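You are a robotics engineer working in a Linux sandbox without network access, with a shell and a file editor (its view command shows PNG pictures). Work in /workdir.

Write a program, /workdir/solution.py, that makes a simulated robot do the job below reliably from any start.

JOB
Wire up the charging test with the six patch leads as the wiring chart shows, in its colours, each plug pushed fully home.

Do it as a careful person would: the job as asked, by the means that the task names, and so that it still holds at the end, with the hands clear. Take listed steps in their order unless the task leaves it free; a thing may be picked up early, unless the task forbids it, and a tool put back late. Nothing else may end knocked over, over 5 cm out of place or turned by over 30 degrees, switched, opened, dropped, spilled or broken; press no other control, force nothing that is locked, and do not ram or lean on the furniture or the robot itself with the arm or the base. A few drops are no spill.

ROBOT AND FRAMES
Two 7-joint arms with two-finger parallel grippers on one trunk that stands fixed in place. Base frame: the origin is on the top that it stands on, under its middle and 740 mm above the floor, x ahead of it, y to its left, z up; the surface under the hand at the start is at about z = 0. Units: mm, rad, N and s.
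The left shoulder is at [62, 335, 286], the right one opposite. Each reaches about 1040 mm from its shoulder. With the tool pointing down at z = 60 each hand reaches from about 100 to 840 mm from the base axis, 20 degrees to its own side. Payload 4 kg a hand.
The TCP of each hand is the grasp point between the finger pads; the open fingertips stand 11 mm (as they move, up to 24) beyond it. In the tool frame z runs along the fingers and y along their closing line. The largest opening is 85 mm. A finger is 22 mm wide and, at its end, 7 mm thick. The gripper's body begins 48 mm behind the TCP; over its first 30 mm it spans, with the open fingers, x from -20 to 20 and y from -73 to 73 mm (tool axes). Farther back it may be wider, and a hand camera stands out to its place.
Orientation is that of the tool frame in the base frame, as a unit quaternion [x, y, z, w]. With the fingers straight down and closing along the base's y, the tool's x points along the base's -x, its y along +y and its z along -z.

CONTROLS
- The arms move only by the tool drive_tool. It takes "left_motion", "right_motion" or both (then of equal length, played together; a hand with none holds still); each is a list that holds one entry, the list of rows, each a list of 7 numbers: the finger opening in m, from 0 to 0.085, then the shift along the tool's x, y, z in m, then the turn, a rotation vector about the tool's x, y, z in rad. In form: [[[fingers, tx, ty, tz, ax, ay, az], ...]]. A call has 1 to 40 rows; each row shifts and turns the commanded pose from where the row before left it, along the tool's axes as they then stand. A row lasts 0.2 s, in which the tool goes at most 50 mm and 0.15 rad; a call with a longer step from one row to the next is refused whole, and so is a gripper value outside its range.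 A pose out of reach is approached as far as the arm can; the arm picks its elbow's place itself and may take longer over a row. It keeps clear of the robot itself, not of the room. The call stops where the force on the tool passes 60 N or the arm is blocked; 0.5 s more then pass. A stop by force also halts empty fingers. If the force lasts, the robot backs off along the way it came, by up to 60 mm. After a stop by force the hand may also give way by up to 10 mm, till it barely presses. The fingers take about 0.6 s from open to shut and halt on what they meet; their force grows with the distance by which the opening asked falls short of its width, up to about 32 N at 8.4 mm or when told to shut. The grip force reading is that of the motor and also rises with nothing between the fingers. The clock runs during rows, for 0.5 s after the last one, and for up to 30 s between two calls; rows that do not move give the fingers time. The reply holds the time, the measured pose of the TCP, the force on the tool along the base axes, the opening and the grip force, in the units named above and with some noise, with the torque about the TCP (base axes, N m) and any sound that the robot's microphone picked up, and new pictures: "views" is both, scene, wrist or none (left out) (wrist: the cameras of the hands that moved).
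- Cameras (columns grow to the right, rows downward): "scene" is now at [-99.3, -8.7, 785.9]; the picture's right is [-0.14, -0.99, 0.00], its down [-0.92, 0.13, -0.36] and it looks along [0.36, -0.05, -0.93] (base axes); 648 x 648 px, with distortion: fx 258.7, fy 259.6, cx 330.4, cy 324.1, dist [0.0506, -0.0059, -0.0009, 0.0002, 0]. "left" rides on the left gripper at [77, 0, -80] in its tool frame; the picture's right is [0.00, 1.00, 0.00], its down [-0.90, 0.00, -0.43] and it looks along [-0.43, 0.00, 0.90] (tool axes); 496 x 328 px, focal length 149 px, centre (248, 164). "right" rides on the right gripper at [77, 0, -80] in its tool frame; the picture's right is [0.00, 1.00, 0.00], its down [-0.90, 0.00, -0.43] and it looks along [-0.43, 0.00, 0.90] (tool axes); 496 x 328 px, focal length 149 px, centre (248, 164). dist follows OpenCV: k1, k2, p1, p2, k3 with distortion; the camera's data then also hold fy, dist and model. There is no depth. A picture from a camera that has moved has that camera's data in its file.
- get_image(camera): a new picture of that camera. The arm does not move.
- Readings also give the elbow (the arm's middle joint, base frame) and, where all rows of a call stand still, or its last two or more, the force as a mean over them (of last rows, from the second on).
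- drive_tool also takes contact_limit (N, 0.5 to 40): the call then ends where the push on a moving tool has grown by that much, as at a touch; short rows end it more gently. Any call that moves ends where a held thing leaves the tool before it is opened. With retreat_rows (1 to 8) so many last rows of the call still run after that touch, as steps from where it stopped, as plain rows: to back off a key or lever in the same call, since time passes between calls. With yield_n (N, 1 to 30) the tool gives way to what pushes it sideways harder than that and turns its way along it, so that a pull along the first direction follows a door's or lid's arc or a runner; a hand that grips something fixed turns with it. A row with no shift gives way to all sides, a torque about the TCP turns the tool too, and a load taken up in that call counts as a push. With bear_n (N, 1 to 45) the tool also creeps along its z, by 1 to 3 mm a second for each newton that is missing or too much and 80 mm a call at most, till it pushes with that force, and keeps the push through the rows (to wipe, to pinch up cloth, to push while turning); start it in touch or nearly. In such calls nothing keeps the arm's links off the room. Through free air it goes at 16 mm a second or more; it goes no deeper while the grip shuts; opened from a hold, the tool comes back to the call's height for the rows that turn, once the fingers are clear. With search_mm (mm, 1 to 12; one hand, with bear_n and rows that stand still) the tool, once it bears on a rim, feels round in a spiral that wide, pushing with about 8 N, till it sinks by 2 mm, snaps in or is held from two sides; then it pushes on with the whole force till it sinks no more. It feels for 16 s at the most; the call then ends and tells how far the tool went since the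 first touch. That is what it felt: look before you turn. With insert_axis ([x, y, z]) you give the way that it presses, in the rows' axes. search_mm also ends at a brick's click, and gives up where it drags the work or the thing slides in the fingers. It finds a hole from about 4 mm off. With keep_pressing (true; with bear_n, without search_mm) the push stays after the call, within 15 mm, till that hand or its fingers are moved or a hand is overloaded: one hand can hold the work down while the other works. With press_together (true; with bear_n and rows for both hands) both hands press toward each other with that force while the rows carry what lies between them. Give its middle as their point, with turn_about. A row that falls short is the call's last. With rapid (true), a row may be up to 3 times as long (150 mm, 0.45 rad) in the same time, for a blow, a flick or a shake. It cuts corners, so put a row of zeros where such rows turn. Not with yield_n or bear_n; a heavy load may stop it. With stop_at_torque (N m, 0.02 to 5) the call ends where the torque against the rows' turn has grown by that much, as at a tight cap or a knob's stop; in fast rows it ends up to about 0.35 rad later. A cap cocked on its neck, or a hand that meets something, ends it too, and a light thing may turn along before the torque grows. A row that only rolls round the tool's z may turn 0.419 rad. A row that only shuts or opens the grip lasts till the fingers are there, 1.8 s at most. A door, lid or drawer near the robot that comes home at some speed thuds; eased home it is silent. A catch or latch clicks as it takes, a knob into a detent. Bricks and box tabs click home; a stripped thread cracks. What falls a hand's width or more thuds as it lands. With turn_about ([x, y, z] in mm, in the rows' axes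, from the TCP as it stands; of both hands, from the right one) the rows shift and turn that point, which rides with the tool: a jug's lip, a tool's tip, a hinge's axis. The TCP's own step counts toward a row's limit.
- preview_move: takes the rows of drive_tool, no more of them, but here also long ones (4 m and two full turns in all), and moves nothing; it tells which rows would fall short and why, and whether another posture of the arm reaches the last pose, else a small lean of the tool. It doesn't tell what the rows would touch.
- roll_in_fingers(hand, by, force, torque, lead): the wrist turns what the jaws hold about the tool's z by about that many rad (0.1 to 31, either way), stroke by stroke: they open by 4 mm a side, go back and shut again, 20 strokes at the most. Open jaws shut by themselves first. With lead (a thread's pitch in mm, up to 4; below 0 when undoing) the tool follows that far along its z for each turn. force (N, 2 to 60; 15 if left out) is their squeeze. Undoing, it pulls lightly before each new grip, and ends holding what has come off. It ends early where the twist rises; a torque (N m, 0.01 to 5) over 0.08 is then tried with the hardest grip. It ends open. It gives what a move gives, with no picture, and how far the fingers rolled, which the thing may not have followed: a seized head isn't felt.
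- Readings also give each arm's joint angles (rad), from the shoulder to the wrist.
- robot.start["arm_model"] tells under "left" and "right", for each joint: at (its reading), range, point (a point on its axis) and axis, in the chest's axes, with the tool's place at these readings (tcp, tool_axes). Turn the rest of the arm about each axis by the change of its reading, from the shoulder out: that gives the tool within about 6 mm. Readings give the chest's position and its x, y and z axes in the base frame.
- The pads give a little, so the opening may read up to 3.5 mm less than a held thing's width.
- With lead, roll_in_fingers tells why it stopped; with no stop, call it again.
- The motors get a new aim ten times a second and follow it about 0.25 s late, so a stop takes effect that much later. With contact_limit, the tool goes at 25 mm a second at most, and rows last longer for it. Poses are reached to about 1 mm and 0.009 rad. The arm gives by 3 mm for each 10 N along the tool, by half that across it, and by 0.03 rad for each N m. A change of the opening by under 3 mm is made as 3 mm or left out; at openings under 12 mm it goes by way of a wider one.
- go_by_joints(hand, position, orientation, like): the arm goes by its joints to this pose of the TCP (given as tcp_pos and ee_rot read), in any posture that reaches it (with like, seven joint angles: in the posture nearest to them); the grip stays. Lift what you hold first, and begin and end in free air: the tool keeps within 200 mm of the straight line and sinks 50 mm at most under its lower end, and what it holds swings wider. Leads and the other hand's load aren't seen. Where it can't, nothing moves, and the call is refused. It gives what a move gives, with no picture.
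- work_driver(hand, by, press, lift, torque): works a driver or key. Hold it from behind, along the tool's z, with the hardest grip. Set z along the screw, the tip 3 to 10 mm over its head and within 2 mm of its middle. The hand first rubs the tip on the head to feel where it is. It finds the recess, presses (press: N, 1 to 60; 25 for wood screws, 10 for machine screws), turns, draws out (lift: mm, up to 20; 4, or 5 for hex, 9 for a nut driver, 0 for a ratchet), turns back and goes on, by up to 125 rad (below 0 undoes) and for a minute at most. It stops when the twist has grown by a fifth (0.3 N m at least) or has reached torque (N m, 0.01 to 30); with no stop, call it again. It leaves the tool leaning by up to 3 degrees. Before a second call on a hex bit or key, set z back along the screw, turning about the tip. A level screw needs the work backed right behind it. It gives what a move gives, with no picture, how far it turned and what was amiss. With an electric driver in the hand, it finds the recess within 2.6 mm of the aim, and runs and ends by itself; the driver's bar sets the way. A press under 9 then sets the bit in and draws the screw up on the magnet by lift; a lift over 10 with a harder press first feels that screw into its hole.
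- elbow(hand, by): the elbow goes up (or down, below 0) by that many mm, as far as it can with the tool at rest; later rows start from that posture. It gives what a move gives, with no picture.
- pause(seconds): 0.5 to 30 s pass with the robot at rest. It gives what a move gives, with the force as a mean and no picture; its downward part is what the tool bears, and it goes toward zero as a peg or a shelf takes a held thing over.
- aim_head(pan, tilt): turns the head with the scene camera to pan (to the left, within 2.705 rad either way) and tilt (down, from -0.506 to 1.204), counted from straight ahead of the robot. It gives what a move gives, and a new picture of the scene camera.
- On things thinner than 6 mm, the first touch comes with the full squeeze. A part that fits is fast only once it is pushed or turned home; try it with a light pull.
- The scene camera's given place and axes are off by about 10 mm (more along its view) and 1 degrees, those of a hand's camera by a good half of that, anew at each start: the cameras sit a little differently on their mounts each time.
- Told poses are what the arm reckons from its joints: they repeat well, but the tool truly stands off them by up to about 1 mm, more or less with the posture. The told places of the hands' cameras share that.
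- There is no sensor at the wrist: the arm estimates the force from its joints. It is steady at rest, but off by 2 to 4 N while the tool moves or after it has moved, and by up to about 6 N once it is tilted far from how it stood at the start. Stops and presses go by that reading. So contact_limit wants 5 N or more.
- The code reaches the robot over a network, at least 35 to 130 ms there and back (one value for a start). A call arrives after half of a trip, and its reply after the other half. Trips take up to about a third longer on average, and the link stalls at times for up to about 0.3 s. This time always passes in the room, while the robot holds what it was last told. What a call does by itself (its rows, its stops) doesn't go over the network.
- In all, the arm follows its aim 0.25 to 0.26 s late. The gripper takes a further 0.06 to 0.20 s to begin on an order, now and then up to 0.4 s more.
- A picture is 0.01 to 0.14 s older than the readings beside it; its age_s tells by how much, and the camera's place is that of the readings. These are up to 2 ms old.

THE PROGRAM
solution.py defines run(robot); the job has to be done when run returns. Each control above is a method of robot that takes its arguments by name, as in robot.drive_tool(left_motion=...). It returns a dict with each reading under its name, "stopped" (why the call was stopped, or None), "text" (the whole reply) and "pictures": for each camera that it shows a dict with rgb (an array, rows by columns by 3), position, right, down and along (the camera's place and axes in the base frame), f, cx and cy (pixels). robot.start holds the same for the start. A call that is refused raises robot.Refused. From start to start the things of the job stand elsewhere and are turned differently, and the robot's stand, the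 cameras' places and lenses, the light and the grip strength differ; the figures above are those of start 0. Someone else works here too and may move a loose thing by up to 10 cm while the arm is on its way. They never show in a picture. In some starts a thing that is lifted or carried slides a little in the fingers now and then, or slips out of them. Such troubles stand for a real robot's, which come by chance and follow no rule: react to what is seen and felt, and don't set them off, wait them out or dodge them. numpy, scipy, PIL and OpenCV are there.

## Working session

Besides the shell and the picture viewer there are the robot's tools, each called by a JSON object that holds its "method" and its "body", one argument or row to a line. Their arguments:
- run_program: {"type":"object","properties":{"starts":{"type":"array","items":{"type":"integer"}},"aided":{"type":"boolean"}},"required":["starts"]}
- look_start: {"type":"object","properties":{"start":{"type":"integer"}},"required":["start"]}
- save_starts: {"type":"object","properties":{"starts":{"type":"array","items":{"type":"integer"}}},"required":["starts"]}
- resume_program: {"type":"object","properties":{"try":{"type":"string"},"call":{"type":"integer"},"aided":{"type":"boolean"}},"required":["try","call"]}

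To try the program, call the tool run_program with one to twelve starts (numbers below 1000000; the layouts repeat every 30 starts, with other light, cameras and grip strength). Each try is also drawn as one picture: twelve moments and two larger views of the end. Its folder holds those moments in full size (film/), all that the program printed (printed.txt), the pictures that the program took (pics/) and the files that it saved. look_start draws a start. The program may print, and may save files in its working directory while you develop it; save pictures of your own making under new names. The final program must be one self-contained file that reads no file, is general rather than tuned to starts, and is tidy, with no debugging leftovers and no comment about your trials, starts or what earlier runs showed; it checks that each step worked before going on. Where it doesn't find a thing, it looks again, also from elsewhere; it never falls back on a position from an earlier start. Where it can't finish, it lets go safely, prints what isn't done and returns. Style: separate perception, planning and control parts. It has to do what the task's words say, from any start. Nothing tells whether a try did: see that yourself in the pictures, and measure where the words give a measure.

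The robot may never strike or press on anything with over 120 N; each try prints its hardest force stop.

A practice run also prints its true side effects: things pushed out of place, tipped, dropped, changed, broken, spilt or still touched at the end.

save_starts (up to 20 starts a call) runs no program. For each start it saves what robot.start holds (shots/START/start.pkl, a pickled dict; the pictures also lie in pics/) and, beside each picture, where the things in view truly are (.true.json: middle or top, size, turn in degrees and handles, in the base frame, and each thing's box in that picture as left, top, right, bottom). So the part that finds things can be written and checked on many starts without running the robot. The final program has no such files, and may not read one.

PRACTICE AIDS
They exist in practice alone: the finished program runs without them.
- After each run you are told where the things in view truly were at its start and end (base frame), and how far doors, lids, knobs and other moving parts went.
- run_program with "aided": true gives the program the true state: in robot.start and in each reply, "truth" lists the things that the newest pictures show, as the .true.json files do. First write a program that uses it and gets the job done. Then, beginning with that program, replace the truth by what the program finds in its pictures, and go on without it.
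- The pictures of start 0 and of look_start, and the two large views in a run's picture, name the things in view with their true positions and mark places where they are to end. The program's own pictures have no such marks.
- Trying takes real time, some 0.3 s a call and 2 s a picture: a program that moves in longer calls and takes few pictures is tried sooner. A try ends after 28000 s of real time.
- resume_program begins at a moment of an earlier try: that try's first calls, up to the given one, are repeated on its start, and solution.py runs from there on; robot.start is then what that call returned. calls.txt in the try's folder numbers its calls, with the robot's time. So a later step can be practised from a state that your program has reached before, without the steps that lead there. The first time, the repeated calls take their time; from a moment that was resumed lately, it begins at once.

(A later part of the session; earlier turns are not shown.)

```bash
    h=_pick(bench,hand,plug,grasp,tolerance); _DATA.append(('pick',_R.n,hand.name,tuple(h)))
    note('   held',h.centre,hand.width,'dz %.1f'%(hand.pose.position[2]-grasp.pose(plug).position[2]));return h
_run=run
def run(robot):
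    global _R,_F
    _R=Logged(robot);_F=open('notes.txt','w')
    try: _run(_R)
    finally:
        note('END',len(_B.panel.plugged))
        pickle.dump(dict(log=[(n,k,a,h,{x:y for x,y in r.items()}) for n,k,a,h,r in _R.log],data=_DATA,panel=_B.panel.values,mounts={n:h.mount for n,h in _B.hands.items()}),open('log.pkl','wb'))
EOF
sed -i "s/print('   REFUSED'/note('   REFUSED'/; s/print('   PREVIEW'/note('   PREVIEW'/; s/print('   STOP',s.n,/note('   STOP',/" dev/log.py
cat > build.sh <<'EOF'
cd /workdir; cat src/[0-9]*.py dev/log.py dev/hooks.py > solution.py; python3 -m py_compile solution.py; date
EOF
bash build.sh
cat > t.py <<'EOF'
from lib import *
for s in (1,3,17):
    L=pickle.load(open(f'runs/014_start{s}/log.pkl','rb'));P=Panel(*L['panel'])
    g=Ground([-45,P.origin[1]-WALL_U,4],(520,1150))
    for name,pic,p,R,_ in L['views']: g.add(View(pic,L['mounts'][name]),Pose(p,R),P)
    leads=[l for c in COLOURS for l in find_leads(g,c,3 if c=='red' else 1)[0]]
    t=time.time();pl=Planner(g,P,leads,[],'left');st=pl.steps();print(s,time.time()-t,[(l.colour,pl.buried(l)) for l in leads])
    print({k:(v,[round(np.degrees(inserting_roll(h,P,k)[0])) for h in v]) for k,v in pl.hands.items()})
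    f=lambda p:None if p is None else (p.colour,*[round(float(x)) for x in (*P.local(p.centre)[:2],np.degrees(p.yaw))])
    for x in st[:20]: print('  ',type(x).__name__,round(x.cost,1),f(x.plug),x.grasp.hand,x.grasp.flip,round(np.degrees(x.grasp.tilt)),x.socket if isinstance(x,Insert) else (f(x.place),f(x.landing)))
EOF
python3 t.py
```

```text
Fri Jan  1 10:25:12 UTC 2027
1 8.987179279327393 [('red', 1.0), ('red', 0.0), ('red', 0.0), ('yellow', 0.0), ('blue', 0.0), ('black', 0.3)]
{'charger -': (['right'], [0]), 'charger +': (['right'], [0]), 'switch IN': (['left', 'right'], [0, 0]), 'switch OUT': (['left', 'right'], [0, 0]), 'ammeter A': (['left', 'right'], [0, 0]), 'ammeter COM': (['left', 'right'], [0, 0]), 'ammeter V': (['left', 'right'], [0, 0]), 'bank +': (['left'], [0]), 'bank -': (['left'], [0]), 'bank S-': (['left'], [0]), 'bank S+': (['left'], [0]), 'voltmeter A': (['left'], [0]), 'voltmeter COM': (['left'], [-7]), 'voltmeter V': (['left'], [-14])}
   Lay 6.8 ('yellow', 566, 93, 64) right 1 0 (('yellow', 439, 112, 25), ('yellow', 489, 88, 25))
   Lay 9.9 ('yellow', 566, 93, 64) right 1 0 (('yellow', 496, 100, -55), None)
   Lay 10.1 ('red', 217, 103, 88) left 0 0 (('red', 255, 85, 0), ('red', 311, 85, 0))
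   Lay 10.5 ('red', 27, 82, -124) right 0 -12 (('red', 56, 85, 0), ('red', 0, 85, 0))
   Lay 11.8 ('blue', 494, 200, 72) left 0 -12 (('blue', 432, 100, 0), ('blue', 488, 100, 0))
   Lay 12.9 ('red', 27, 82, -124) right 1 24 (('red', 187, 152, 90), ('red', 187, 208, 90))
   Lay 13.3 ('red', 5, 174, -78) right 1 12 (('red', 187, 248, 90), ('red', 187, 192, 90))
   Lay 14.5 ('red', 217, 103, 88) left 0 0 (('red', 242, 70, 0), ('red', 298, 70, 0))
   Lay 15.3 ('blue', 508, 157, 72) left 0 0 (('blue', 473, 85, 0), None)
   Lay 16.2 ('red', 27, 82, -124) right 0 -12 (('red', 54, 100, 0), None)
   Lay 17.4 ('red', 217, 103, 88) left 0 0 (('red', 235, 180, 25), None)
   Lay 17.4 ('red', 217, 103, 88) left 0 0 (('red', 244, 180, 55), None)
   Lay 17.9 ('blue', 494, 200, 72) left 0 0 (('blue', 444, 85, 0), None)
   Lay 18.2 ('red', 57, 50, -124) left 0 -36 (('red', 6, 120, 55), None)
   Lay 18.4 ('blue', 508, 157, 72) left 0 0 (('blue', 444, 85, 0), None)
   Lay 18.6 ('blue', 494, 200, 72) left 0 0 (('blue', 473, 85, 0), None)
   Insert 20.4 ('red', 217, 103, 88) left 0 22 bank +
   Lay 20.4 ('red', 57, 50, -124) left 0 -36 (('red', -100, 85, 25), None)
   Insert 20.5 ('red', 217, 103, 88) left 0 22 ammeter COM
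   Lay 20.6 ('red', 5, 174, -78) left 1 36 (('red', -132, 123, 55), ('red', -100, 77, 55))
3 13.130476474761963 [('red', 0.0), ('red', 0.0), ('red', 0.0), ('yellow', 1.0), ('blue', 0.3), ('black', 0.0)]
{'charger -': (['right'], [0]), 'charger +': (['right'], [0]), 'switch IN': (['left', 'right'], [0, 0]), 'switch OUT': (['left', 'right'], [0, 0]), 'ammeter A': (['left'], [0]), 'ammeter COM': (['left'], [0]), 'ammeter V': (['left'], [0]), 'bank +': (['left'], [0]), 'bank -': (['left'], [0]), 'bank S-': (['left'], [0]), 'bank S+': (['left'], [0]), 'voltmeter A': (['left'], [-7]), 'voltmeter COM': (['left'], [-14]), 'voltmeter V': (['left'], [-21])}
   Insert 2.0 ('red', 52, 102, -64) right 0 22 switch IN
   Lay 2.1 ('red', 305, 107, 124) left 0 0 (('red', 223, 85, 0), ('red', 279, 85, 0))
   Lay 2.4 ('red', 305, 107, 124) left 0 0 (('red', 162, 85, 0), ('red', 218, 85, 0))
   Lay 3.5 ('red', 52, 102, -64) right 0 0 (('red', 168, 85, 0), ('red', 112, 85, 0))
   Insert 3.6 ('red', 33, 62, -64) right 0 22 switch IN
   Insert 5.0 ('red', 33, 62, -64) right 0 22 charger +
   Lay 6.8 ('red', 52, 102, -64) right 0 0 (('red', 218, 85, 0), ('red', 162, 85, 0))
   Lay 7.0 ('red', 27, 267, -56) right 0 -12 (('red', 218, 100, 0), ('red', 162, 100, 0))
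   Lay 8.0 ('red', 305, 107, 124) left 0 0 (('red', 212, 85, 0), None)
   Lay 8.4 ('yellow', 479, 123, 70) left 0 -12 (('yellow', 375, 108, -25), ('yellow', 425, 132, -25))
   Lay 9.4 ('red', 305, 107, 124) left 0 0 (('red', 174, 85, 0), None)
   Lay 9.5 ('red', 280, 71, 124) right 1 36 (('red', 222, 120, 90), None)
   Insert 10.5 ('red', 33, 62, -64) right 0 22 switch OUT
   Insert 10.7 ('red', 52, 102, -64) right 0 22 switch OUT
   Lay 10.8 ('red', 280, 71, 124) right 1 36 (('red', 244, 100, 90), None)
   Lay 11.8 ('red', 280, 71, 124) right 1 36 (('red', 174, 120, 90), None)
   Lay 12.0 ('red', 280, 71, 124) right 1 36 (('red', 235, 100, 90), None)
   Lay 12.4 ('red', 305, 107, 124) left 0 0 (('red', 222, 85, 0), None)
   Lay 12.4 ('yellow', 479, 123, 70) left 0 0 (('yellow', 438, 100, -25), None)
   Lay 13.1 ('red', 305, 107, 124) left 0 0 (('red', 112, 85, 0), ('red', 168, 85, 0))
17 7.760037422180176 [('red', 1.0), ('red', 0.0), ('red', 0.0), ('yellow', 0.0), ('blue', 0.0), ('black', 1.0)]
{'charger -': (['right'], [0]), 'charger +': (['right'], [0]), 'switch IN': (['right'], [0]), 'switch OUT': (['right'], [0]), 'ammeter A': (['left', 'right'], [0, 0]), 'ammeter COM': (['left', 'right'], [0, 0]), 'ammeter V': (['left', 'right'], [0, 0]), 'bank +': (['left', 'right'], [0, 0]), 'bank -': (['left', 'right'], [0, 0]), 'bank S-': (['left'], [0]), 'bank S+': (['left'], [0]), 'voltmeter A': (['left'], [0]), 'voltmeter COM': (['left'], [0]), 'voltmeter V': (['left'], [0])}
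   Lay 4.1 ('red', 49, 126, -96) right 0 -12 (('red', 136, 100, 0), ('red', 80, 100, 0))
   Lay 9.2 ('red', 49, 126, -96) right 0 0 (('red', 134, 85, 0), None)
   Lay 9.8 ('red', 53, 81, -96) left 0 -12 (('red', 108, 100, 0), None)
   Lay 9.8 ('red', 53, 81, -96) left 0 -12 (('red', 134, 100, 0), None)
   Lay 11.8 ('red', 273, 110, 106) left 0 0 (('red', 370, 157, 25), ('red', 420, 133, 25))
   Lay 11.9 ('blue', 607, 182, 78) left 0 -12 (('blue', 488, 120, 0), ('blue', 432, 120, 0))
   Lay 12.4 ('red', 273, 110, 106) left 0 0 (('red', 146, 70, 0), ('red', 202, 70, 0))
   Lay 12.7 ('red', -7, 172, -98) right 0 -12 (('red', 112, 85, 0), ('red', 168, 85, 0))
   Lay 13.8 ('red', 49, 126, -96) right 0 -12 (('red', 170, 100, 0), ('red', 114, 100, 0))
   Lay 14.4 ('red', -7, 172, -98) right 0 -12 (('red', 114, 85, 0), ('red', 170, 85, 0))
   Lay 15.3 ('red', 49, 126, -96) right 0 -12 (('red', 436, 133, 25), ('red', 386, 157, 25))
   Lay 15.4 ('red', -7, 172, -98) right 0 -24 (('red', 370, 157, 25), ('red', 420, 133, 25))
   Lay 17.0 ('red', 273, 110, 106) left 0 0 (('red', 404, 120, 0), None)
   Lay 17.3 ('red', 49, 126, -96) right 0 0 (('red', 174, 85, 0), None)
   Lay 18.2 ('red', 273, 110, 106) left 0 0 (('red', 190, 85, 0), None)
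   Lay 18.9 ('red', 273, 110, 106) left 0 0 (('red', 128, 70, 0), ('red', 184, 70, 0))
   Lay 19.4 ('blue', 607, 182, 78) left 0 0 (('blue', 569, 100, 0), None)
   Lay 19.5 ('red', -7, 172, -98) right 0 -12 (('red', 108, 120, 0), None)
   Lay 19.7 ('red', 53, 81, -96) left 0 -12 (('red', 158, 100, 0), None)
   Lay 20.9 ('red', -14, 217, -100) right 0 -12 (('red', 108, 100, 0), None)
```

```bash
cd /workdir && wc -l src/*.py dev/*.py && cat src/10_base.py src/20_panel.py
```

```text
  127 src/10_base.py
  153 src/20_panel.py
  303 src/30_leads.py
  140 src/50_reach.py
  222 src/60_plan.py
  105 src/70_hand.py
  162 src/80_bench.py
  170 src/85_act.py
   60 src/90_job.py
   49 dev/hooks.py
   20 dev/log.py
   16 dev/survey.py
 1527 total
"""Wires up the charging test with six patch leads.

Lengths are in mm and angles in rad, in the robot's base frame. Places on the bench are also given
in the frame of the instrument row: u along it from the charger's minus socket, out from its front
toward the robot, z up from the bench.
"""
import itertools
from collections import namedtuple

import cv2
import numpy as np
from scipy.optimize import least_squares
from scipy.spatial import cKDTree
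from scipy.spatial.transform import Rotation

rad = np.radians
UP = np.array([0.0, 0.0, 1.0])
HANDS = ('left', 'right')

# ======================================================================================================
# The job and its things
# ======================================================================================================

SOCKETS = {'charger -': 0, 'charger +': 44, 'switch IN': 134, 'switch OUT': 174,
           'ammeter A': 238, 'ammeter COM': 267, 'ammeter V': 296,
           'bank +': 356, 'bank -': 392, 'bank S-': 428, 'bank S+': 464,
           'voltmeter A': 524, 'voltmeter COM': 553, 'voltmeter V': 582}
SOCKET_U = np.array(list(SOCKETS.values()), float)
SOCKET_HEIGHT = 50.0
CHART = (('red', 'charger +', 'switch IN'), ('red', 'switch OUT', 'ammeter A'),
         ('red', 'ammeter COM', 'bank +'), ('blue', 'bank S-', 'voltmeter COM'),
         ('yellow', 'bank S+', 'voltmeter V'), ('black', 'charger -', 'bank -'))
COLOURS = ('red', 'yellow', 'blue', 'black')
INSTRUMENTS = {'charger': (-40, 90, 122), 'switch': (112, 198, 118), 'ammeter': (223, 311, 162),
               'bank': (336, 484, 110), 'voltmeter': (509, 597, 162)}  # from u, to u, height
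WALL_U = 860.0

# A plug along its own axis, from its middle: the pin's tip, the body's two ends, the boot's end.
TIP, FRONT, REAR, TAIL = 30.0, 12.0, -18.0, -30.0
PIN_RADIUS, BODY_RADIUS, BOOT_RADIUS, CORD_RADIUS = 2.0, 6.0, 4.5, 2.2
PIN_LENGTH, STANDS_OUT = TIP - FRONT, FRONT - TAIL
CORD_LENGTH = {'red': 240.0, 'yellow': 240.0, 'blue': 240.0, 'black': 560.0}

# The robot. The right arm is the mirror image of the left one.
SIDE = {'left': 1.0, 'right': -1.0}
SHOULDER = np.array([60.0, 330.0, 285.7])
UPPER_ARM, FOREARM, WRIST_TO_TCP = 420.8, 314.4, 309.5
ARM_RADIUS, MAST_RADIUS, MAST_FOOT_RADIUS, MAST_FOOT_HEIGHT = 48.0, 25.0, 70.0, 145.0
CAMERA_IN_TOOL = np.array([77.0, 0.0, -80.0])

# ======================================================================================================
# Geometry
# ======================================================================================================


def unit(v):
    v = np.asarray(v, float)
    return v / np.maximum(np.linalg.norm(v, axis=-1, keepdims=True), 1e-9)


def wrap(angle):
    return (angle + np.pi) % (2 * np.pi) - np.pi


def heading(yaw):
    return np.array([np.cos(yaw), np.sin(yaw), 0.0])


def turn(rotation_vector):
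    return cv2.Rodrigues(np.asarray(rotation_vector, float))[0]


def turn_between(axes, other):
    """The rotation vector, in the first axes, that turns them into the other ones."""
    return Rotation.from_matrix(axes.T @ other).as_rotvec()


def tool_axes(yaw, tilt=0.0, roll=0.0):
    """Fingers down and the camera behind them, facing yaw; the fingertips lead by tilt."""
    c, s = np.cos(tilt), np.sin(tilt)
    return turn([0, 0, yaw]) @ turn([roll, 0, 0]) @ np.array([[-c, 0, s], [0, 1, 0], [-s, 0, -c]])


def lean_of(axes):
    """The yaw, tilt and roll from which tool_axes makes these axes."""
    side = axes[:, 1]
    yaw, roll = np.arctan2(-side[0], side[1]), np.arcsin(np.clip(side[2], -1, 1))
    ahead = heading(yaw)
    return yaw, np.arctan2(ahead @ axes[:, 2], -ahead @ axes[:, 0]), roll


def grid(origin, across, down, columns, rows):
    return origin + np.arange(columns)[None, :, None] * across + np.arange(rows)[:, None, None] * down


class Pose(namedtuple('Pose', 'position axes')):
    def shifted(self, by):
        return Pose(self.position + by, self.axes)

    def to_base(self, points):
        return self.position + np.asarray(points, float) @ self.axes.T

    def to_tool(self, points):
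        return (np.asarray(points, float) - self.position) @ self.axes


class Panel:
    """The common front of the instrument row, and the colour of the plug in each socket that has one."""

    def __init__(self, x, y, yaw):
        self.values, self.yaw = np.array([x, y, yaw]), yaw
        self.origin = np.array([x, y, 0.0])
        self.inward, self.along = heading(yaw), heading(yaw - np.pi / 2)
        self.sockets = self.at(SOCKET_U, 0, SOCKET_HEIGHT)
        self.plugged = {}

    def at(self, u, out, z=0.0):
        u, out, z = (np.asarray(v, float)[..., None] for v in (u, out, z))
        return self.origin + u * self.along - out * self.inward + z * UP

    def local(self, points):
        offset = np.asarray(points, float) - self.origin
        return offset @ self.along, -offset @ self.inward, offset[..., 2]

    def socket(self, name, out=0.0):
        return self.at(SOCKETS[name], out, SOCKET_HEIGHT)


# ======================================================================================================
# Perception: cameras and the instrument row
# ======================================================================================================


class View:
    """A picture and its camera, corrected by the mount's error (shift and turn in the camera's axes)."""

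    def __init__(self, picture, mount=np.zeros(6)):
        self.rgb = picture['rgb']
        self.focal = np.array([picture['f'], picture.get('fy', picture['f'])])
        self.centre = np.array([picture['cx'], picture['cy']]) - 0.5
        self.distortion = picture.get('dist')
        told = np.stack([picture['right'], picture['down'], picture['along']], 1)
        self.position = picture['position'] + told @ mount[:3]
        self.axes = told @ turn(mount[3:])

    def project(self, points):
        seen = (np.asarray(points, float) - self.position) @ self.axes
        xy = seen[..., :2] / np.maximum(seen[..., 2:], 1e-3)
        if self.distortion is not None:
            k1, k2, p1, p2, k3 = self.distortion
            x, y = np.clip(xy[..., 0], -2, 2), np.clip(xy[..., 1], -2, 2)
            r2 = x * x + y * y
            gain = 1 + r2 * (k1 + r2 * (k2 + r2 * k3))
            xy = np.stack([x * gain + 2 * p1 * x * y + p2 * (r2 + 2 * x * x),
                           y * gain + p1 * (r2 + 2 * y * y) + 2 * p2 * x * y], -1)
        return np.clip(xy * self.focal + self.centre, -5000, 5000)

    def cast(self, points, origin, normal):
        """Where the lines of sight through the points meet a plane."""
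        rays = np.asarray(points, float) - self.position
        return self.position + rays * ((origin - self.position) @ normal / (rays @ normal))[..., None]

    def sample(self, points, image=None, smoothing=cv2.INTER_LINEAR):
        """The picture, or an image of its size, at a two-dimensional array of points."""
        pixels = self.project(points).astype(np.float32)
        return cv2.remap(self.rgb if image is None else image, pixels[..., 0], pixels[..., 1], smoothing)


def instrument_marks():
    """Places (u, out, z) with the colour that they must show (+1) or must not show (-1)."""
    marks = []
    for name, colour in (('ammeter', 0), ('voltmeter', 1), ('bank', 2)):
        first, last, height = INSTRUMENTS[name]
        for u in np.linspace(first + 6, last - 6, 6):
            marks += [(u, -6, height, colour, 1), (u, -22, height, colour, 1), (u, 12, 0, colour, -1)]
            if name == 'bank':
                marks += [(u, 0, 10, colour, 1), (u, 0, 25, colour, 1)]
            else:
                marks += [(u, -60, height, colour, -1), (u, 0, height - 45, colour, -0.3)]
        marks += [(u, -6, height, colour, -1) for u in (first - 8, last + 8)]
    return np.array(marks)


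def instrument_colours(rgb, bench):
    """How much each pixel looks like the ammeter, the voltmeter and the bank, from 0 to 1."""
    red, green, blue = np.moveaxis(np.log((rgb + 8.0) / (bench + 8.0)), -1, 0)
    warm, pale = red - green, blue - green
    return np.dstack([np.clip(-pale / 0.3 - 1, 0, 1) * np.clip(2.5 - warm / 0.16, 0, 1),
                      np.clip(warm / 0.16 - 1.8, 0, 1) * np.clip(1 - pale / 0.1, 0, 1),
                      np.clip((blue - red) / 0.4 - 1.2, 0, 1)]).astype(np.float32)


def find_panel(view, xs, ys, yaws):
    """The best of the given poses of the instrument row by its colours, and how well it fits (up to 1)."""
    floor = grid(np.array([160.0, -250, 0]), np.array([10.0, 0, 0]), np.array([0, 10.0, 0]), 20, 50)
    shown = view.sample(floor).reshape(-1, 3)
    colours = instrument_colours(view.rgb, np.median(shown[shown.any(1)], 0))
    marks = instrument_marks()
    shifts = np.array([(x, y, 0) for x in xs for y in ys], float)
    best = (-np.inf, None)
    for yaw in yaws:
        points = shifts[:, None] + Panel(0, 0, yaw).at(*marks[:, :3].T)
        scores = view.sample(points, colours)[:, np.arange(len(marks)), marks[:, 3].astype(int)] @ marks[:, 4]
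        if scores.max() > best[0]:
            best = (scores.max(), Panel(*shifts[scores > scores.max() - 0.5].mean(0)[:2], yaw))
    return best[1], best[0] / (marks[:, 4] > 0).sum()


def ring_score(image, per_mm):
    """The share of the colour variation within 10 mm of each pixel that is the same all round it."""
    reach = int(10 * per_mm)
    radius = np.hypot(*np.mgrid[-reach:reach + 1, -reach:reach + 1]) / per_mm
    image = image.astype(np.float32)
    disc = (radius < 10).astype(np.float32)
    mean = cv2.filter2D(image, -1, disc / disc.sum())
    spread = (cv2.filter2D(image * image, -1, disc / disc.sum()) - mean * mean).sum(2)
    explained = 0
    for inner in range(10):
        ring = ((radius >= inner) & (radius < inner + 1)).astype(np.float32)
        ring_mean = cv2.filter2D(image, -1, ring / ring.sum())
        explained = explained + ring.sum() / disc.sum() * ((ring_mean - mean) ** 2).sum(2)
    return explained / (spread + 100)


def peak_offset(before, peak, after):
    return 0.5 * (before - after) / min(before - 2 * peak + after, -1e-9)


def find_rings(view, panel, slack):
    """The middles of all socket rings that show within slack of the row of sockets."""
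    per_mm, margin = 2, slack + 12
    points = grid(panel.at(-margin, 0, SOCKET_HEIGHT + margin), panel.along / per_mm, -UP / per_mm,
                  int((SOCKET_U[-1] + 2 * margin) * per_mm), int(2 * margin * per_mm))
    score = ring_score(view.sample(points, smoothing=cv2.INTER_CUBIC), per_mm)
    peaks = (score == cv2.dilate(score, np.ones((21, 21)))) & (score > 0.68)
    peaks[[0, -1]] = peaks[:, [0, -1]] = False
    return np.array([points[row, column] + panel.along * peak_offset(*score[row, column - 1:column + 2]) / per_mm
                     - UP * peak_offset(*score[row - 1:row + 2, column]) / per_mm
                     for row, column in zip(*np.nonzero(peaks))]).reshape(-1, 3)


def find_sockets(view, panel, slack):
    """The pixel of each socket (by its number) that shows, where the row may be off by up to slack."""
    rings = find_rings(view, panel, slack)
    foot = panel.at(panel.local(view.position)[0], 0)
    tolerance = 2.0 if slack > 10 else 2.5
    best, found = 0, {}
    for depth, swing in itertools.product(np.arange(-slack, slack + 1, 2.5), np.linspace(-1, 1, 7) * slack / 700):
        moved = Panel(*(foot + depth * panel.inward + turn(swing * UP) @ (panel.origin - foot))[:2], panel.yaw + swing)
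        offsets = view.cast(rings, moved.origin, moved.inward)[:, None] - moved.sockets
        shifts = offsets[(np.linalg.norm(offsets, axis=2) < slack) & (np.abs(offsets[..., 2]) < 16)]
        agreement = np.maximum(1 - (np.linalg.norm(offsets - shifts[:, None, None], axis=3) / tolerance) ** 2, 0)
        scores = agreement.sum((1, 2))
        if len(scores) and scores.max() > best:
            best = scores.max()
            found = {int(socket): view.project(rings[ring]) for ring, socket in np.argwhere(agreement[scores.argmax()])}
    return found


def adjust(panel, sightings):
    """Fits the panel and both hand cameras' mounts to sightings (hand, picture, found sockets).

    Returns the panel, the mounts and the typical misfit in pixels.
    """
    def pixel_errors(values):
        sockets = Panel(*values[:3]).sockets
        mounts = dict(zip(HANDS, values[3:15].reshape(2, 6)))
        errors = []
        for (hand, picture, found), slip in zip(sightings, values[15:].reshape(-1, 6)):
            view = View(picture, mounts[hand] + slip * [0.3, 0.3, 0.3, 0.0007, 0.0007, 0.0007])
            errors.append((view.project(sockets[list(found)]) - list(found.values())).ravel())
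        return np.concatenate(errors)

    def misfit(values):
        mounts = values[3:15].reshape(2, 6) / [5, 5, 7, 0.01, 0.01, 0.01]
        return np.concatenate([pixel_errors(values) / 0.15, mounts.ravel(), values[15:]])

    fit = least_squares(misfit, np.r_[panel.values, np.zeros(12 + 6 * len(sightings))], loss='soft_l1', x_scale='jac')
    return Panel(*fit.x[:3]), dict(zip(HANDS, fit.x[3:15].reshape(2, 6))), np.median(np.abs(pixel_errors(fit.x)))
```

```bash
cd /workdir && cat src/30_leads.py
```

```text
# ======================================================================================================
# Perception: leads on the bench
# ======================================================================================================

X_STEP, Y_STEP = np.eye(3)[:2]
# By what share each colour darkens the bench in red, green and blue.
DARKENING = np.array([[0.12, 0.80, 0.72], [0.04, 0.18, 0.78], [0.80, 0.48, 0.06], [0.80, 0.78, 0.72]], np.float32)
FINGER_OUTLINE = np.array([(x, side * y, z) for x, y, z in ((11, 23, 25), (18, 38, -15), (20, 68, -56), (-20, 68, -56))
                           for side in (-1, 1)], float)


class Plug(namedtuple('Plug', 'colour centre yaw score')):
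    """A plug that lies on the bench with its pin toward yaw."""

    def at(self, along, across=0.0):
        along, across = (np.asarray(v, float)[..., None] for v in (along, across))
        return self.centre + along * heading(self.yaw) + across * heading(self.yaw + np.pi / 2)

    def spine(self):
        return self.at(np.arange(TAIL, TIP + 1, 4))


class Lead(namedtuple('Lead', 'colour plugs cord')):
    """A lead's loose plugs and the points along its cord."""

    def spine(self):
        return np.vstack([self.cord] + [plug.spine() for plug in self.plugs])


def pillar(x, y, radius, height):
    angles = np.linspace(0, 2 * np.pi, 20)
    return np.array([(x + radius * np.cos(a), y + radius * np.sin(a), z) for a in angles for z in (0, height)])


def hidden_by(view, solid, points):
    """Which of the points, all at one height, lie behind or within a convex solid as the camera sees it."""
    height = points[0, 0, 2]
    solid = solid.copy()
    solid[:, 2] = np.minimum(solid[:, 2], height + 0.8 * (view.position[2] - height))
    outline = view.cast(solid, height * UP, UP) - points[0, 0]
    mask = np.zeros(points.shape[:2], np.uint8)
    cv2.fillConvexPoly(mask, cv2.convexHull(np.round(outline[:, 1::-1]).astype(np.int32)), 1)
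    return mask > 0


def sharpness(view, pose, panel, points):
    """With how many pixels a millimetre of the bench shows at each point; 0 where it doesn't show."""
    in_picture = np.zeros(view.rgb.shape[:2], np.uint8)
    in_picture[2:-2, 2:-2] = 1
    fingers = view.project(pose.to_base(FINGER_OUTLINE))
    fingers = np.vstack([fingers, fingers + [0, 400]])
    cv2.fillConvexPoly(in_picture, cv2.convexHull(fingers.astype(np.int32)), 0)
    rays = points - view.position
    depth = rays @ view.axes[:, 2]
    u, out, _ = panel.local(points)
    shows = (view.sample(points, in_picture, cv2.INTER_NEAREST) > 0) & (depth > 20)
    shows &= ((out > 3) | (u < -50) | (u > 610)) & (out > -60) & (u > -285) & (u < WALL_U) & (points[..., 0] > -45)
    solids = [pillar(0, 0, ARM_RADIUS + 5, 100), pillar(-20, 0, 95, MAST_FOOT_HEIGHT).clip([-150, -42, 85], [75, 42, 150])]
    solids += [pillar(SHOULDER[0], side * SHOULDER[1], ARM_RADIUS + 4, 330) for side in (-1, 1)]
    for first, last, height in INSTRUMENTS.values():
        solids.append(np.array([panel.at(a, b, c) for a in (first - 3, last + 3) for b in (2, -60) for c in (0, height + 2)]))
        if height > 150:
            solids.append(np.array([panel.at(a, b, c) for a in (first + 20, last - 20) for b in (15, 0) for c in (70, 116)]))
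    for socket in panel.plugged:
        solids.append(np.array([panel.socket(socket, out) + side * panel.along + rise * UP
                                for out in (0, STANDS_OUT - 6) for side in (-9, 9) for rise in (-7, 7)]))
    for solid in solids:
        shows &= ~hidden_by(view, solid, points)
    fineness = view.focal[0] * -rays[..., 2] / (np.maximum(depth, 20) * np.linalg.norm(rays, axis=2))
    return np.where(shows & (fineness > 0.3), fineness, 0).astype(np.float32)


def blur_within(image, mask, sigma):
    """The image smoothed from the pixels of the mask alone, and how much of them there is about."""
    weight = cv2.GaussianBlur(mask.astype(np.float32), (0, 0), sigma)[..., None]
    return cv2.GaussianBlur(image * mask[..., None], (0, 0), sigma) / (weight + 1e-6), weight


def bare_bench(image, shows):
    """The top view with everything narrow painted over, and by what share each pixel is a narrow dip."""
    dimmest = (blur_within(image, shows, 0.8)[0] / np.median(image[shows], 0)).min(2) * shows
    disc = cv2.getStructuringElement(cv2.MORPH_ELLIPSE, (21, 21))
    around = cv2.erode(np.where(shows, cv2.dilate(dimmest, disc), 9).astype(np.float32), disc)
    dip = (1 - dimmest / (around + 1e-6)) * shows
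    bare = shows & (cv2.dilate((dip > 0.28).astype(np.uint8), np.ones((5, 5))) == 0)
    (near, weight), (far, _) = blur_within(image, bare, 3.5), blur_within(image, bare, 10)
    share = np.clip(weight / 0.15, 0, 1)
    return share * near + (1 - share) * far + 1e-3, dip


def colour_cover(image, shows):
    """How much of each pixel of a top view each lead colour covers, and how well lit it is (up to 1)."""
    image = image.astype(np.float32) + 6
    bench, dip = bare_bench(image, shows)
    ratio = image / bench
    darker = 1 - ratio / np.maximum(ratio.max(2, keepdims=True), 1)
    hue = unit(DARKENING - 0.45 * DARKENING.mean(1, keepdims=True))
    likeness = (darker - 0.45 * darker.mean(2, keepdims=True)) @ hue.T
    amount = darker @ (DARKENING / (DARKENING ** 2).sum(1, keepdims=True)).T
    brownish = (ratio[..., 0] - ratio[..., 2]) / (ratio.mean(2) + 0.1)
    amount[..., -1] = np.minimum(amount[..., -1], dip / 0.7) * np.clip(1.4 - 4 * brownish, 0.3, 1)
    ahead = (likeness - np.sort(likeness, 2)[..., -2:].mean(2, keepdims=True)) / (np.abs(likeness).max(2, keepdims=True) + 0.02)
    cover = np.clip(amount, 0, 1) * np.clip(0.5 + 15 * ahead, 0, 1) * shows[..., None]
    light = bench[..., 1] / np.percentile(bench[..., 1][shows], 70)
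    return cover.astype(np.float32), cv2.erode(np.where(shows, np.minimum(light, 1), 1).astype(np.float32), np.ones((15, 15)))


class Ground:
    """A top view of part of the bench at one height, a pixel for each millimetre: the cover of each colour."""

    def __init__(self, corner, size):
        self.corner = np.array(corner, float)
        self.cover = np.zeros((*size, len(COLOURS)), np.float32)
        self.sharpness = np.zeros(size, np.float32)

    def add(self, view, pose, panel):
        """Takes over what the view shows about as well as it is known, or better."""
        middle = (view.position - self.corner)[:2].astype(int)
        low, high = np.maximum(middle - 420, 0), np.minimum(middle + 420, self.sharpness.shape)
        window = np.s_[low[0]:high[0], low[1]:high[1]]
        points = grid(self.corner + [*low, 0], Y_STEP, X_STEP, *(high - low)[::-1])
        fineness = sharpness(view, pose, panel, points)
        if not fineness.any():
            return
        cover, light = colour_cover(view.sample(points, smoothing=cv2.INTER_CUBIC), fineness > 0)
        from_edge = cv2.distanceTransform((fineness > 0).astype(np.uint8), cv2.DIST_L2, 3)
        fineness *= (0.6 + 0.4 * light) * np.minimum(0.7 + from_edge / 40, 1)
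        better = fineness > 0.9 * self.sharpness[window]
        self.cover[window][better], self.sharpness[window][better] = cover[better], fineness[better]

    def near(self, points, reach):
        """The mask of the cells within reach of any of the points."""
        mask = np.zeros(self.sharpness.shape, np.uint8)
        for row, column in np.round(np.reshape(points, (-1, 3)) - self.corner)[:, :2].astype(int).tolist():
            cv2.circle(mask, (column, row), int(reach), 1, -1)
        return mask > 0

    def forget(self, points=None, reach=0):
        """Marks the ground round the points, or all of it, as unseen."""
        stale = np.s_[:] if points is None else self.near(points, reach)
        self.cover[stale], self.sharpness[stale] = 0, 0

    def read(self, image, points):
        cells = (np.asarray(points, float) - self.corner).astype(np.float32)
        flat = cells.reshape(-1, 3)
        flat = np.vstack([flat, np.zeros((-len(flat) % 256, 3), np.float32)]).reshape(-1, 256, 3)
        values = cv2.remap(image, flat[..., 1], flat[..., 0], cv2.INTER_LINEAR)
        return values.reshape(-1, *image.shape[2:])[:cells.size // 3].reshape(cells.shape[:-1] + image.shape[2:])

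    def layer(self, colour):
        return np.ascontiguousarray(self.cover[..., COLOURS.index(colour)])

    def points_of(self, mask):
        return self.corner + np.pad(np.argwhere(mask), ((0, 0), (0, 1)))


def plug_scores(ground, layer, centres, yaws):
    """How much like a plug the layer looks for each pair of a centre and a yaw (near 1 for a clean one)."""
    ahead = np.stack([np.cos(yaws), np.sin(yaws), 0 * yaws], -1)[:, None]
    aside = np.cross(UP, ahead)

    def cover(along, across):
        places = np.array(list(itertools.product(along, across)), float)
        return ground.read(layer, centres[:, None] + places[:, :1] * ahead + places[:, 1:] * aside).mean(1)

    quarters = [cover(along, side * np.array([2.5, 4.3])) for along in ((-16, -12, -8, -5), (-1, 2, 6, 10)) for side in (-1, 1)]
    body = 0.5 * np.mean(quarters, 0) + 0.5 * np.min(quarters, 0)
    return (body + 0.2 * cover((-20, -23, -26), (-1, 1)) + 0.1 * cover((-30, -33, -36), (0,))
            - 0.7 * cover(np.arange(REAR - 6, FRONT + 1, 5), (-11, -9, 9, 11))
            - 0.45 * cover(FRONT + np.array([3, 5, 8]), (-5, -3.5, 3.5, 5)) - 0.2 * cover((-26, -29, -32), (-6, 6))) / 1.15


def find_plugs(ground, colour, least=0.42):
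    """The plugs of this colour that lie on the ground, the clearest first."""
    layer = ground.layer(colour)
    thickness = cv2.GaussianBlur(layer, (0, 0), 3.5)
    seeds = ground.points_of((thickness > 0.42) & (thickness >= cv2.dilate(thickness, np.ones((7, 7)))))
    coarse = np.array(list(itertools.product(np.arange(-12, 10, 3.0), (-2, 0, 2), rad(np.arange(0, 360, 12)))))
    fine = np.array(list(itertools.product(np.arange(-2, 2.1, 1), np.arange(-1.5, 1.6, 0.75), rad(np.arange(-8, 9, 2)))))
    found = []
    for seed in seeds:
        plug = Plug(colour, seed, 0.0, 0.0)
        for trials in (coarse, fine):
            yaws = plug.yaw + trials[:, 2]
            ahead = np.stack([np.cos(yaws), np.sin(yaws), 0 * yaws], -1)
            centres = plug.centre + trials[:, :1] * ahead + trials[:, 1:2] * np.cross(UP, ahead)
            scores = plug_scores(ground, layer, centres, yaws)
            best = scores.argmax()
            plug = Plug(colour, np.r_[centres[best, :2], BODY_RADIUS], wrap(yaws[best]), scores[best])
        found.append(plug)
    plugs = []
    for plug in sorted(found, key=lambda plug: -plug.score):
        body = plug.at([REAR, -8, 2, FRONT - 2])
        if plug.score > least and all(gap_between(body, other.at(np.arange(TAIL, FRONT, 3))) > 8 for other in plugs):
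            plugs.append(plug)
    return plugs


def gap_between(points, others):
    """The least distance, seen from above, between two sets of points."""
    if not len(points) or not len(others):
        return np.inf
    return cKDTree(others[:, :2]).query(points[:, :2])[0].min()


def trace_cord(ground, plug, ends):
    """Follows the plug's cord; for each of the ends (plugs) how well it leads there, and its course."""
    step, bends, width = 4.0, np.array([-0.42, -0.26, -0.12, 0, 0.12, 0.26, 0.42]), 400
    own = ground.layer(plug.colour)
    layer = np.maximum(np.minimum(cv2.GaussianBlur(own, (0, 0), 0.8) / 0.45, 1),
                       np.where(ground.sharpness > 0, 0.6 * (ground.cover.sum(2) - own), 0.55)).astype(np.float32)
    length = CORD_LENGTH[plug.colour]
    courses = plug.at(TAIL)[None, None]
    angles, costs = np.array([plug.yaw + np.pi]), np.zeros(1)
    best = [(np.inf, None)] * len(ends)
    for count in range(1, int(1.15 * length / step)):
        parents = np.repeat(np.arange(len(angles)), len(bends))
        angles = (angles[:, None] + bends).ravel()
        places = courses[parents, -1] + step * np.stack([np.cos(angles), np.sin(angles), 0 * angles], 1)
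        costs = (costs[:, None] + 2.5 * bends ** 2).ravel() + 1 - ground.read(layer, places)
        order = np.argsort(costs)
        cells = np.round(np.c_[places[:, :2] / 1.5, wrap(angles) / 0.15]).astype(np.int64) @ [1 << 24, 1 << 10, 1]
        kept = order[np.sort(np.unique(cells[order], return_index=True)[1])[:width]]
        angles, costs = angles[kept], costs[kept]
        courses = np.concatenate([courses[parents[kept]], places[kept, None]], 1)
        for index, end in enumerate(ends):
            totals = (costs + (np.linalg.norm(courses[:, -1] - end.at(TAIL), axis=1) / 4) ** 2
                      + 3 * wrap(angles - end.yaw) ** 2 + ((count * step - length) / (0.06 * length)) ** 2)
            if count * step > 0.7 * length and totals.min() < best[index][0]:
                best[index] = (totals.min(), courses[totals.argmin()])
    return [(cost * step / length, course) for cost, course in best]


def find_leads(ground, colour, count):
    """Up to count whole leads of this colour, and the plugs that are left over."""
    plugs = find_plugs(ground, colour)[:2 * count + 3]
    links = {}
    for first, plug in enumerate(plugs[:-1]):
        for second, (cost, course) in enumerate(trace_cord(ground, plug, plugs[first + 1:]), first + 1):
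            if cost < 0.45 or count == 1 and colour != 'red':
                links[first, second] = (1 - min(cost, 0.6) + 0.5 * (plug.score + plugs[second].score), course)
    choices = [choice for size in range(count + 1) for choice in itertools.combinations(links, size)
               if len(set(itertools.chain(*choice))) == 2 * size]
    chosen = max(choices, key=lambda choice: sum(links[pair][0] for pair in choice))
    leads = [Lead(colour, (plugs[a], plugs[b]), links[a, b][1]) for a, b in chosen]
    return leads, [plug for index, plug in enumerate(plugs) if not any(index in pair for pair in chosen)]


def plug_outlines(centre, axis):
    """Points round the ends of the plug's pin, body and boot."""
    aside = unit(np.cross(UP, axis))
    angles = np.linspace(0, 2 * np.pi, 24, endpoint=False)[:, None]
    circle = np.cos(angles) * aside + np.sin(angles) * np.cross(axis, aside)
    return [np.vstack([centre + along * axis + radius * circle for along, radius in ends]) for ends in (
        ((TIP, 0.6 * PIN_RADIUS), (TIP - 1.5, PIN_RADIUS), (FRONT, PIN_RADIUS)),
        ((FRONT, BODY_RADIUS), (REAR, BODY_RADIUS)), ((REAR, BOOT_RADIUS), (TAIL, CORD_RADIUS)))]


def silhouette(outlines, size, blur):
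    """How much of each pixel the convex outlines (columns and rows) cover."""
    finer = 6
    image = np.zeros((size[0] * finer, size[1] * finer), np.uint8)
    for outline in outlines:
        corners = np.round(((outline + 0.5) * finer - 0.5) * 16).astype(np.int32)
        cv2.fillConvexPoly(image, cv2.convexHull(corners), 255, cv2.LINE_8, 4)
    return cv2.GaussianBlur(cv2.resize(image.astype(np.float32) / 255, size[::-1], interpolation=cv2.INTER_AREA), (0, 0), blur)


def descend(cost, start, steps, rounds=4):
    """The values near start with the least cost, by steps that are halved in each round."""
    best, least = np.array(start, float), cost(np.array(start, float))
    for scale in 0.5 ** np.arange(rounds):
        for _ in range(12):
            trials = [best + sign * scale * step for step in steps for sign in (-1, 1)]
            costs = [cost(trial) for trial in trials]
            if min(costs) >= least:
                break
            best, least = trials[int(np.argmin(costs))], min(costs)
    return best, least


def measure_plug(view, ground, plug):
    """The plug's place refined by fitting its outline to a ground that was made from this view alone."""
    points = grid(plug.at(-40, -20), heading(plug.yaw), heading(plug.yaw + np.pi / 2), 70, 41)
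    on_ground = view.cast(points, ground.corner, UP)
    cover = ground.read(ground.layer(plug.colour), on_ground)
    covered = 1 - np.clip(ground.read(ground.cover, on_ground).sum(2) - cover, 0, 1)
    weight = covered * (ground.read(ground.sharpness, on_ground) > 0.2)
    weight[:, :12] = 0
    if plug.colour == 'black':
        weight[17:24, 50:] = 0
    frame = np.stack([heading(plug.yaw), heading(plug.yaw + np.pi / 2)], 1)

    def misfit(values):
        outlines = plug_outlines(plug.at(*values[:2]), heading(plug.yaw + values[2]))[1:]
        shape = silhouette([(view.cast(outline, plug.centre, UP) - points[0, 0]) @ frame for outline in outlines], cover.shape, 1.0)
        gain = np.clip((weight * shape * cover).sum() / ((weight * shape * shape).sum() + 1e-6), 0.5, 1.2)
        return (weight * (cover - gain * shape) ** 2).sum()

    values, _ = descend(misfit, np.zeros(3), np.diag([1.6, 1.2, 0.06]))
    return plug._replace(centre=plug.at(*values[:2]), yaw=wrap(plug.yaw + values[2]))
```

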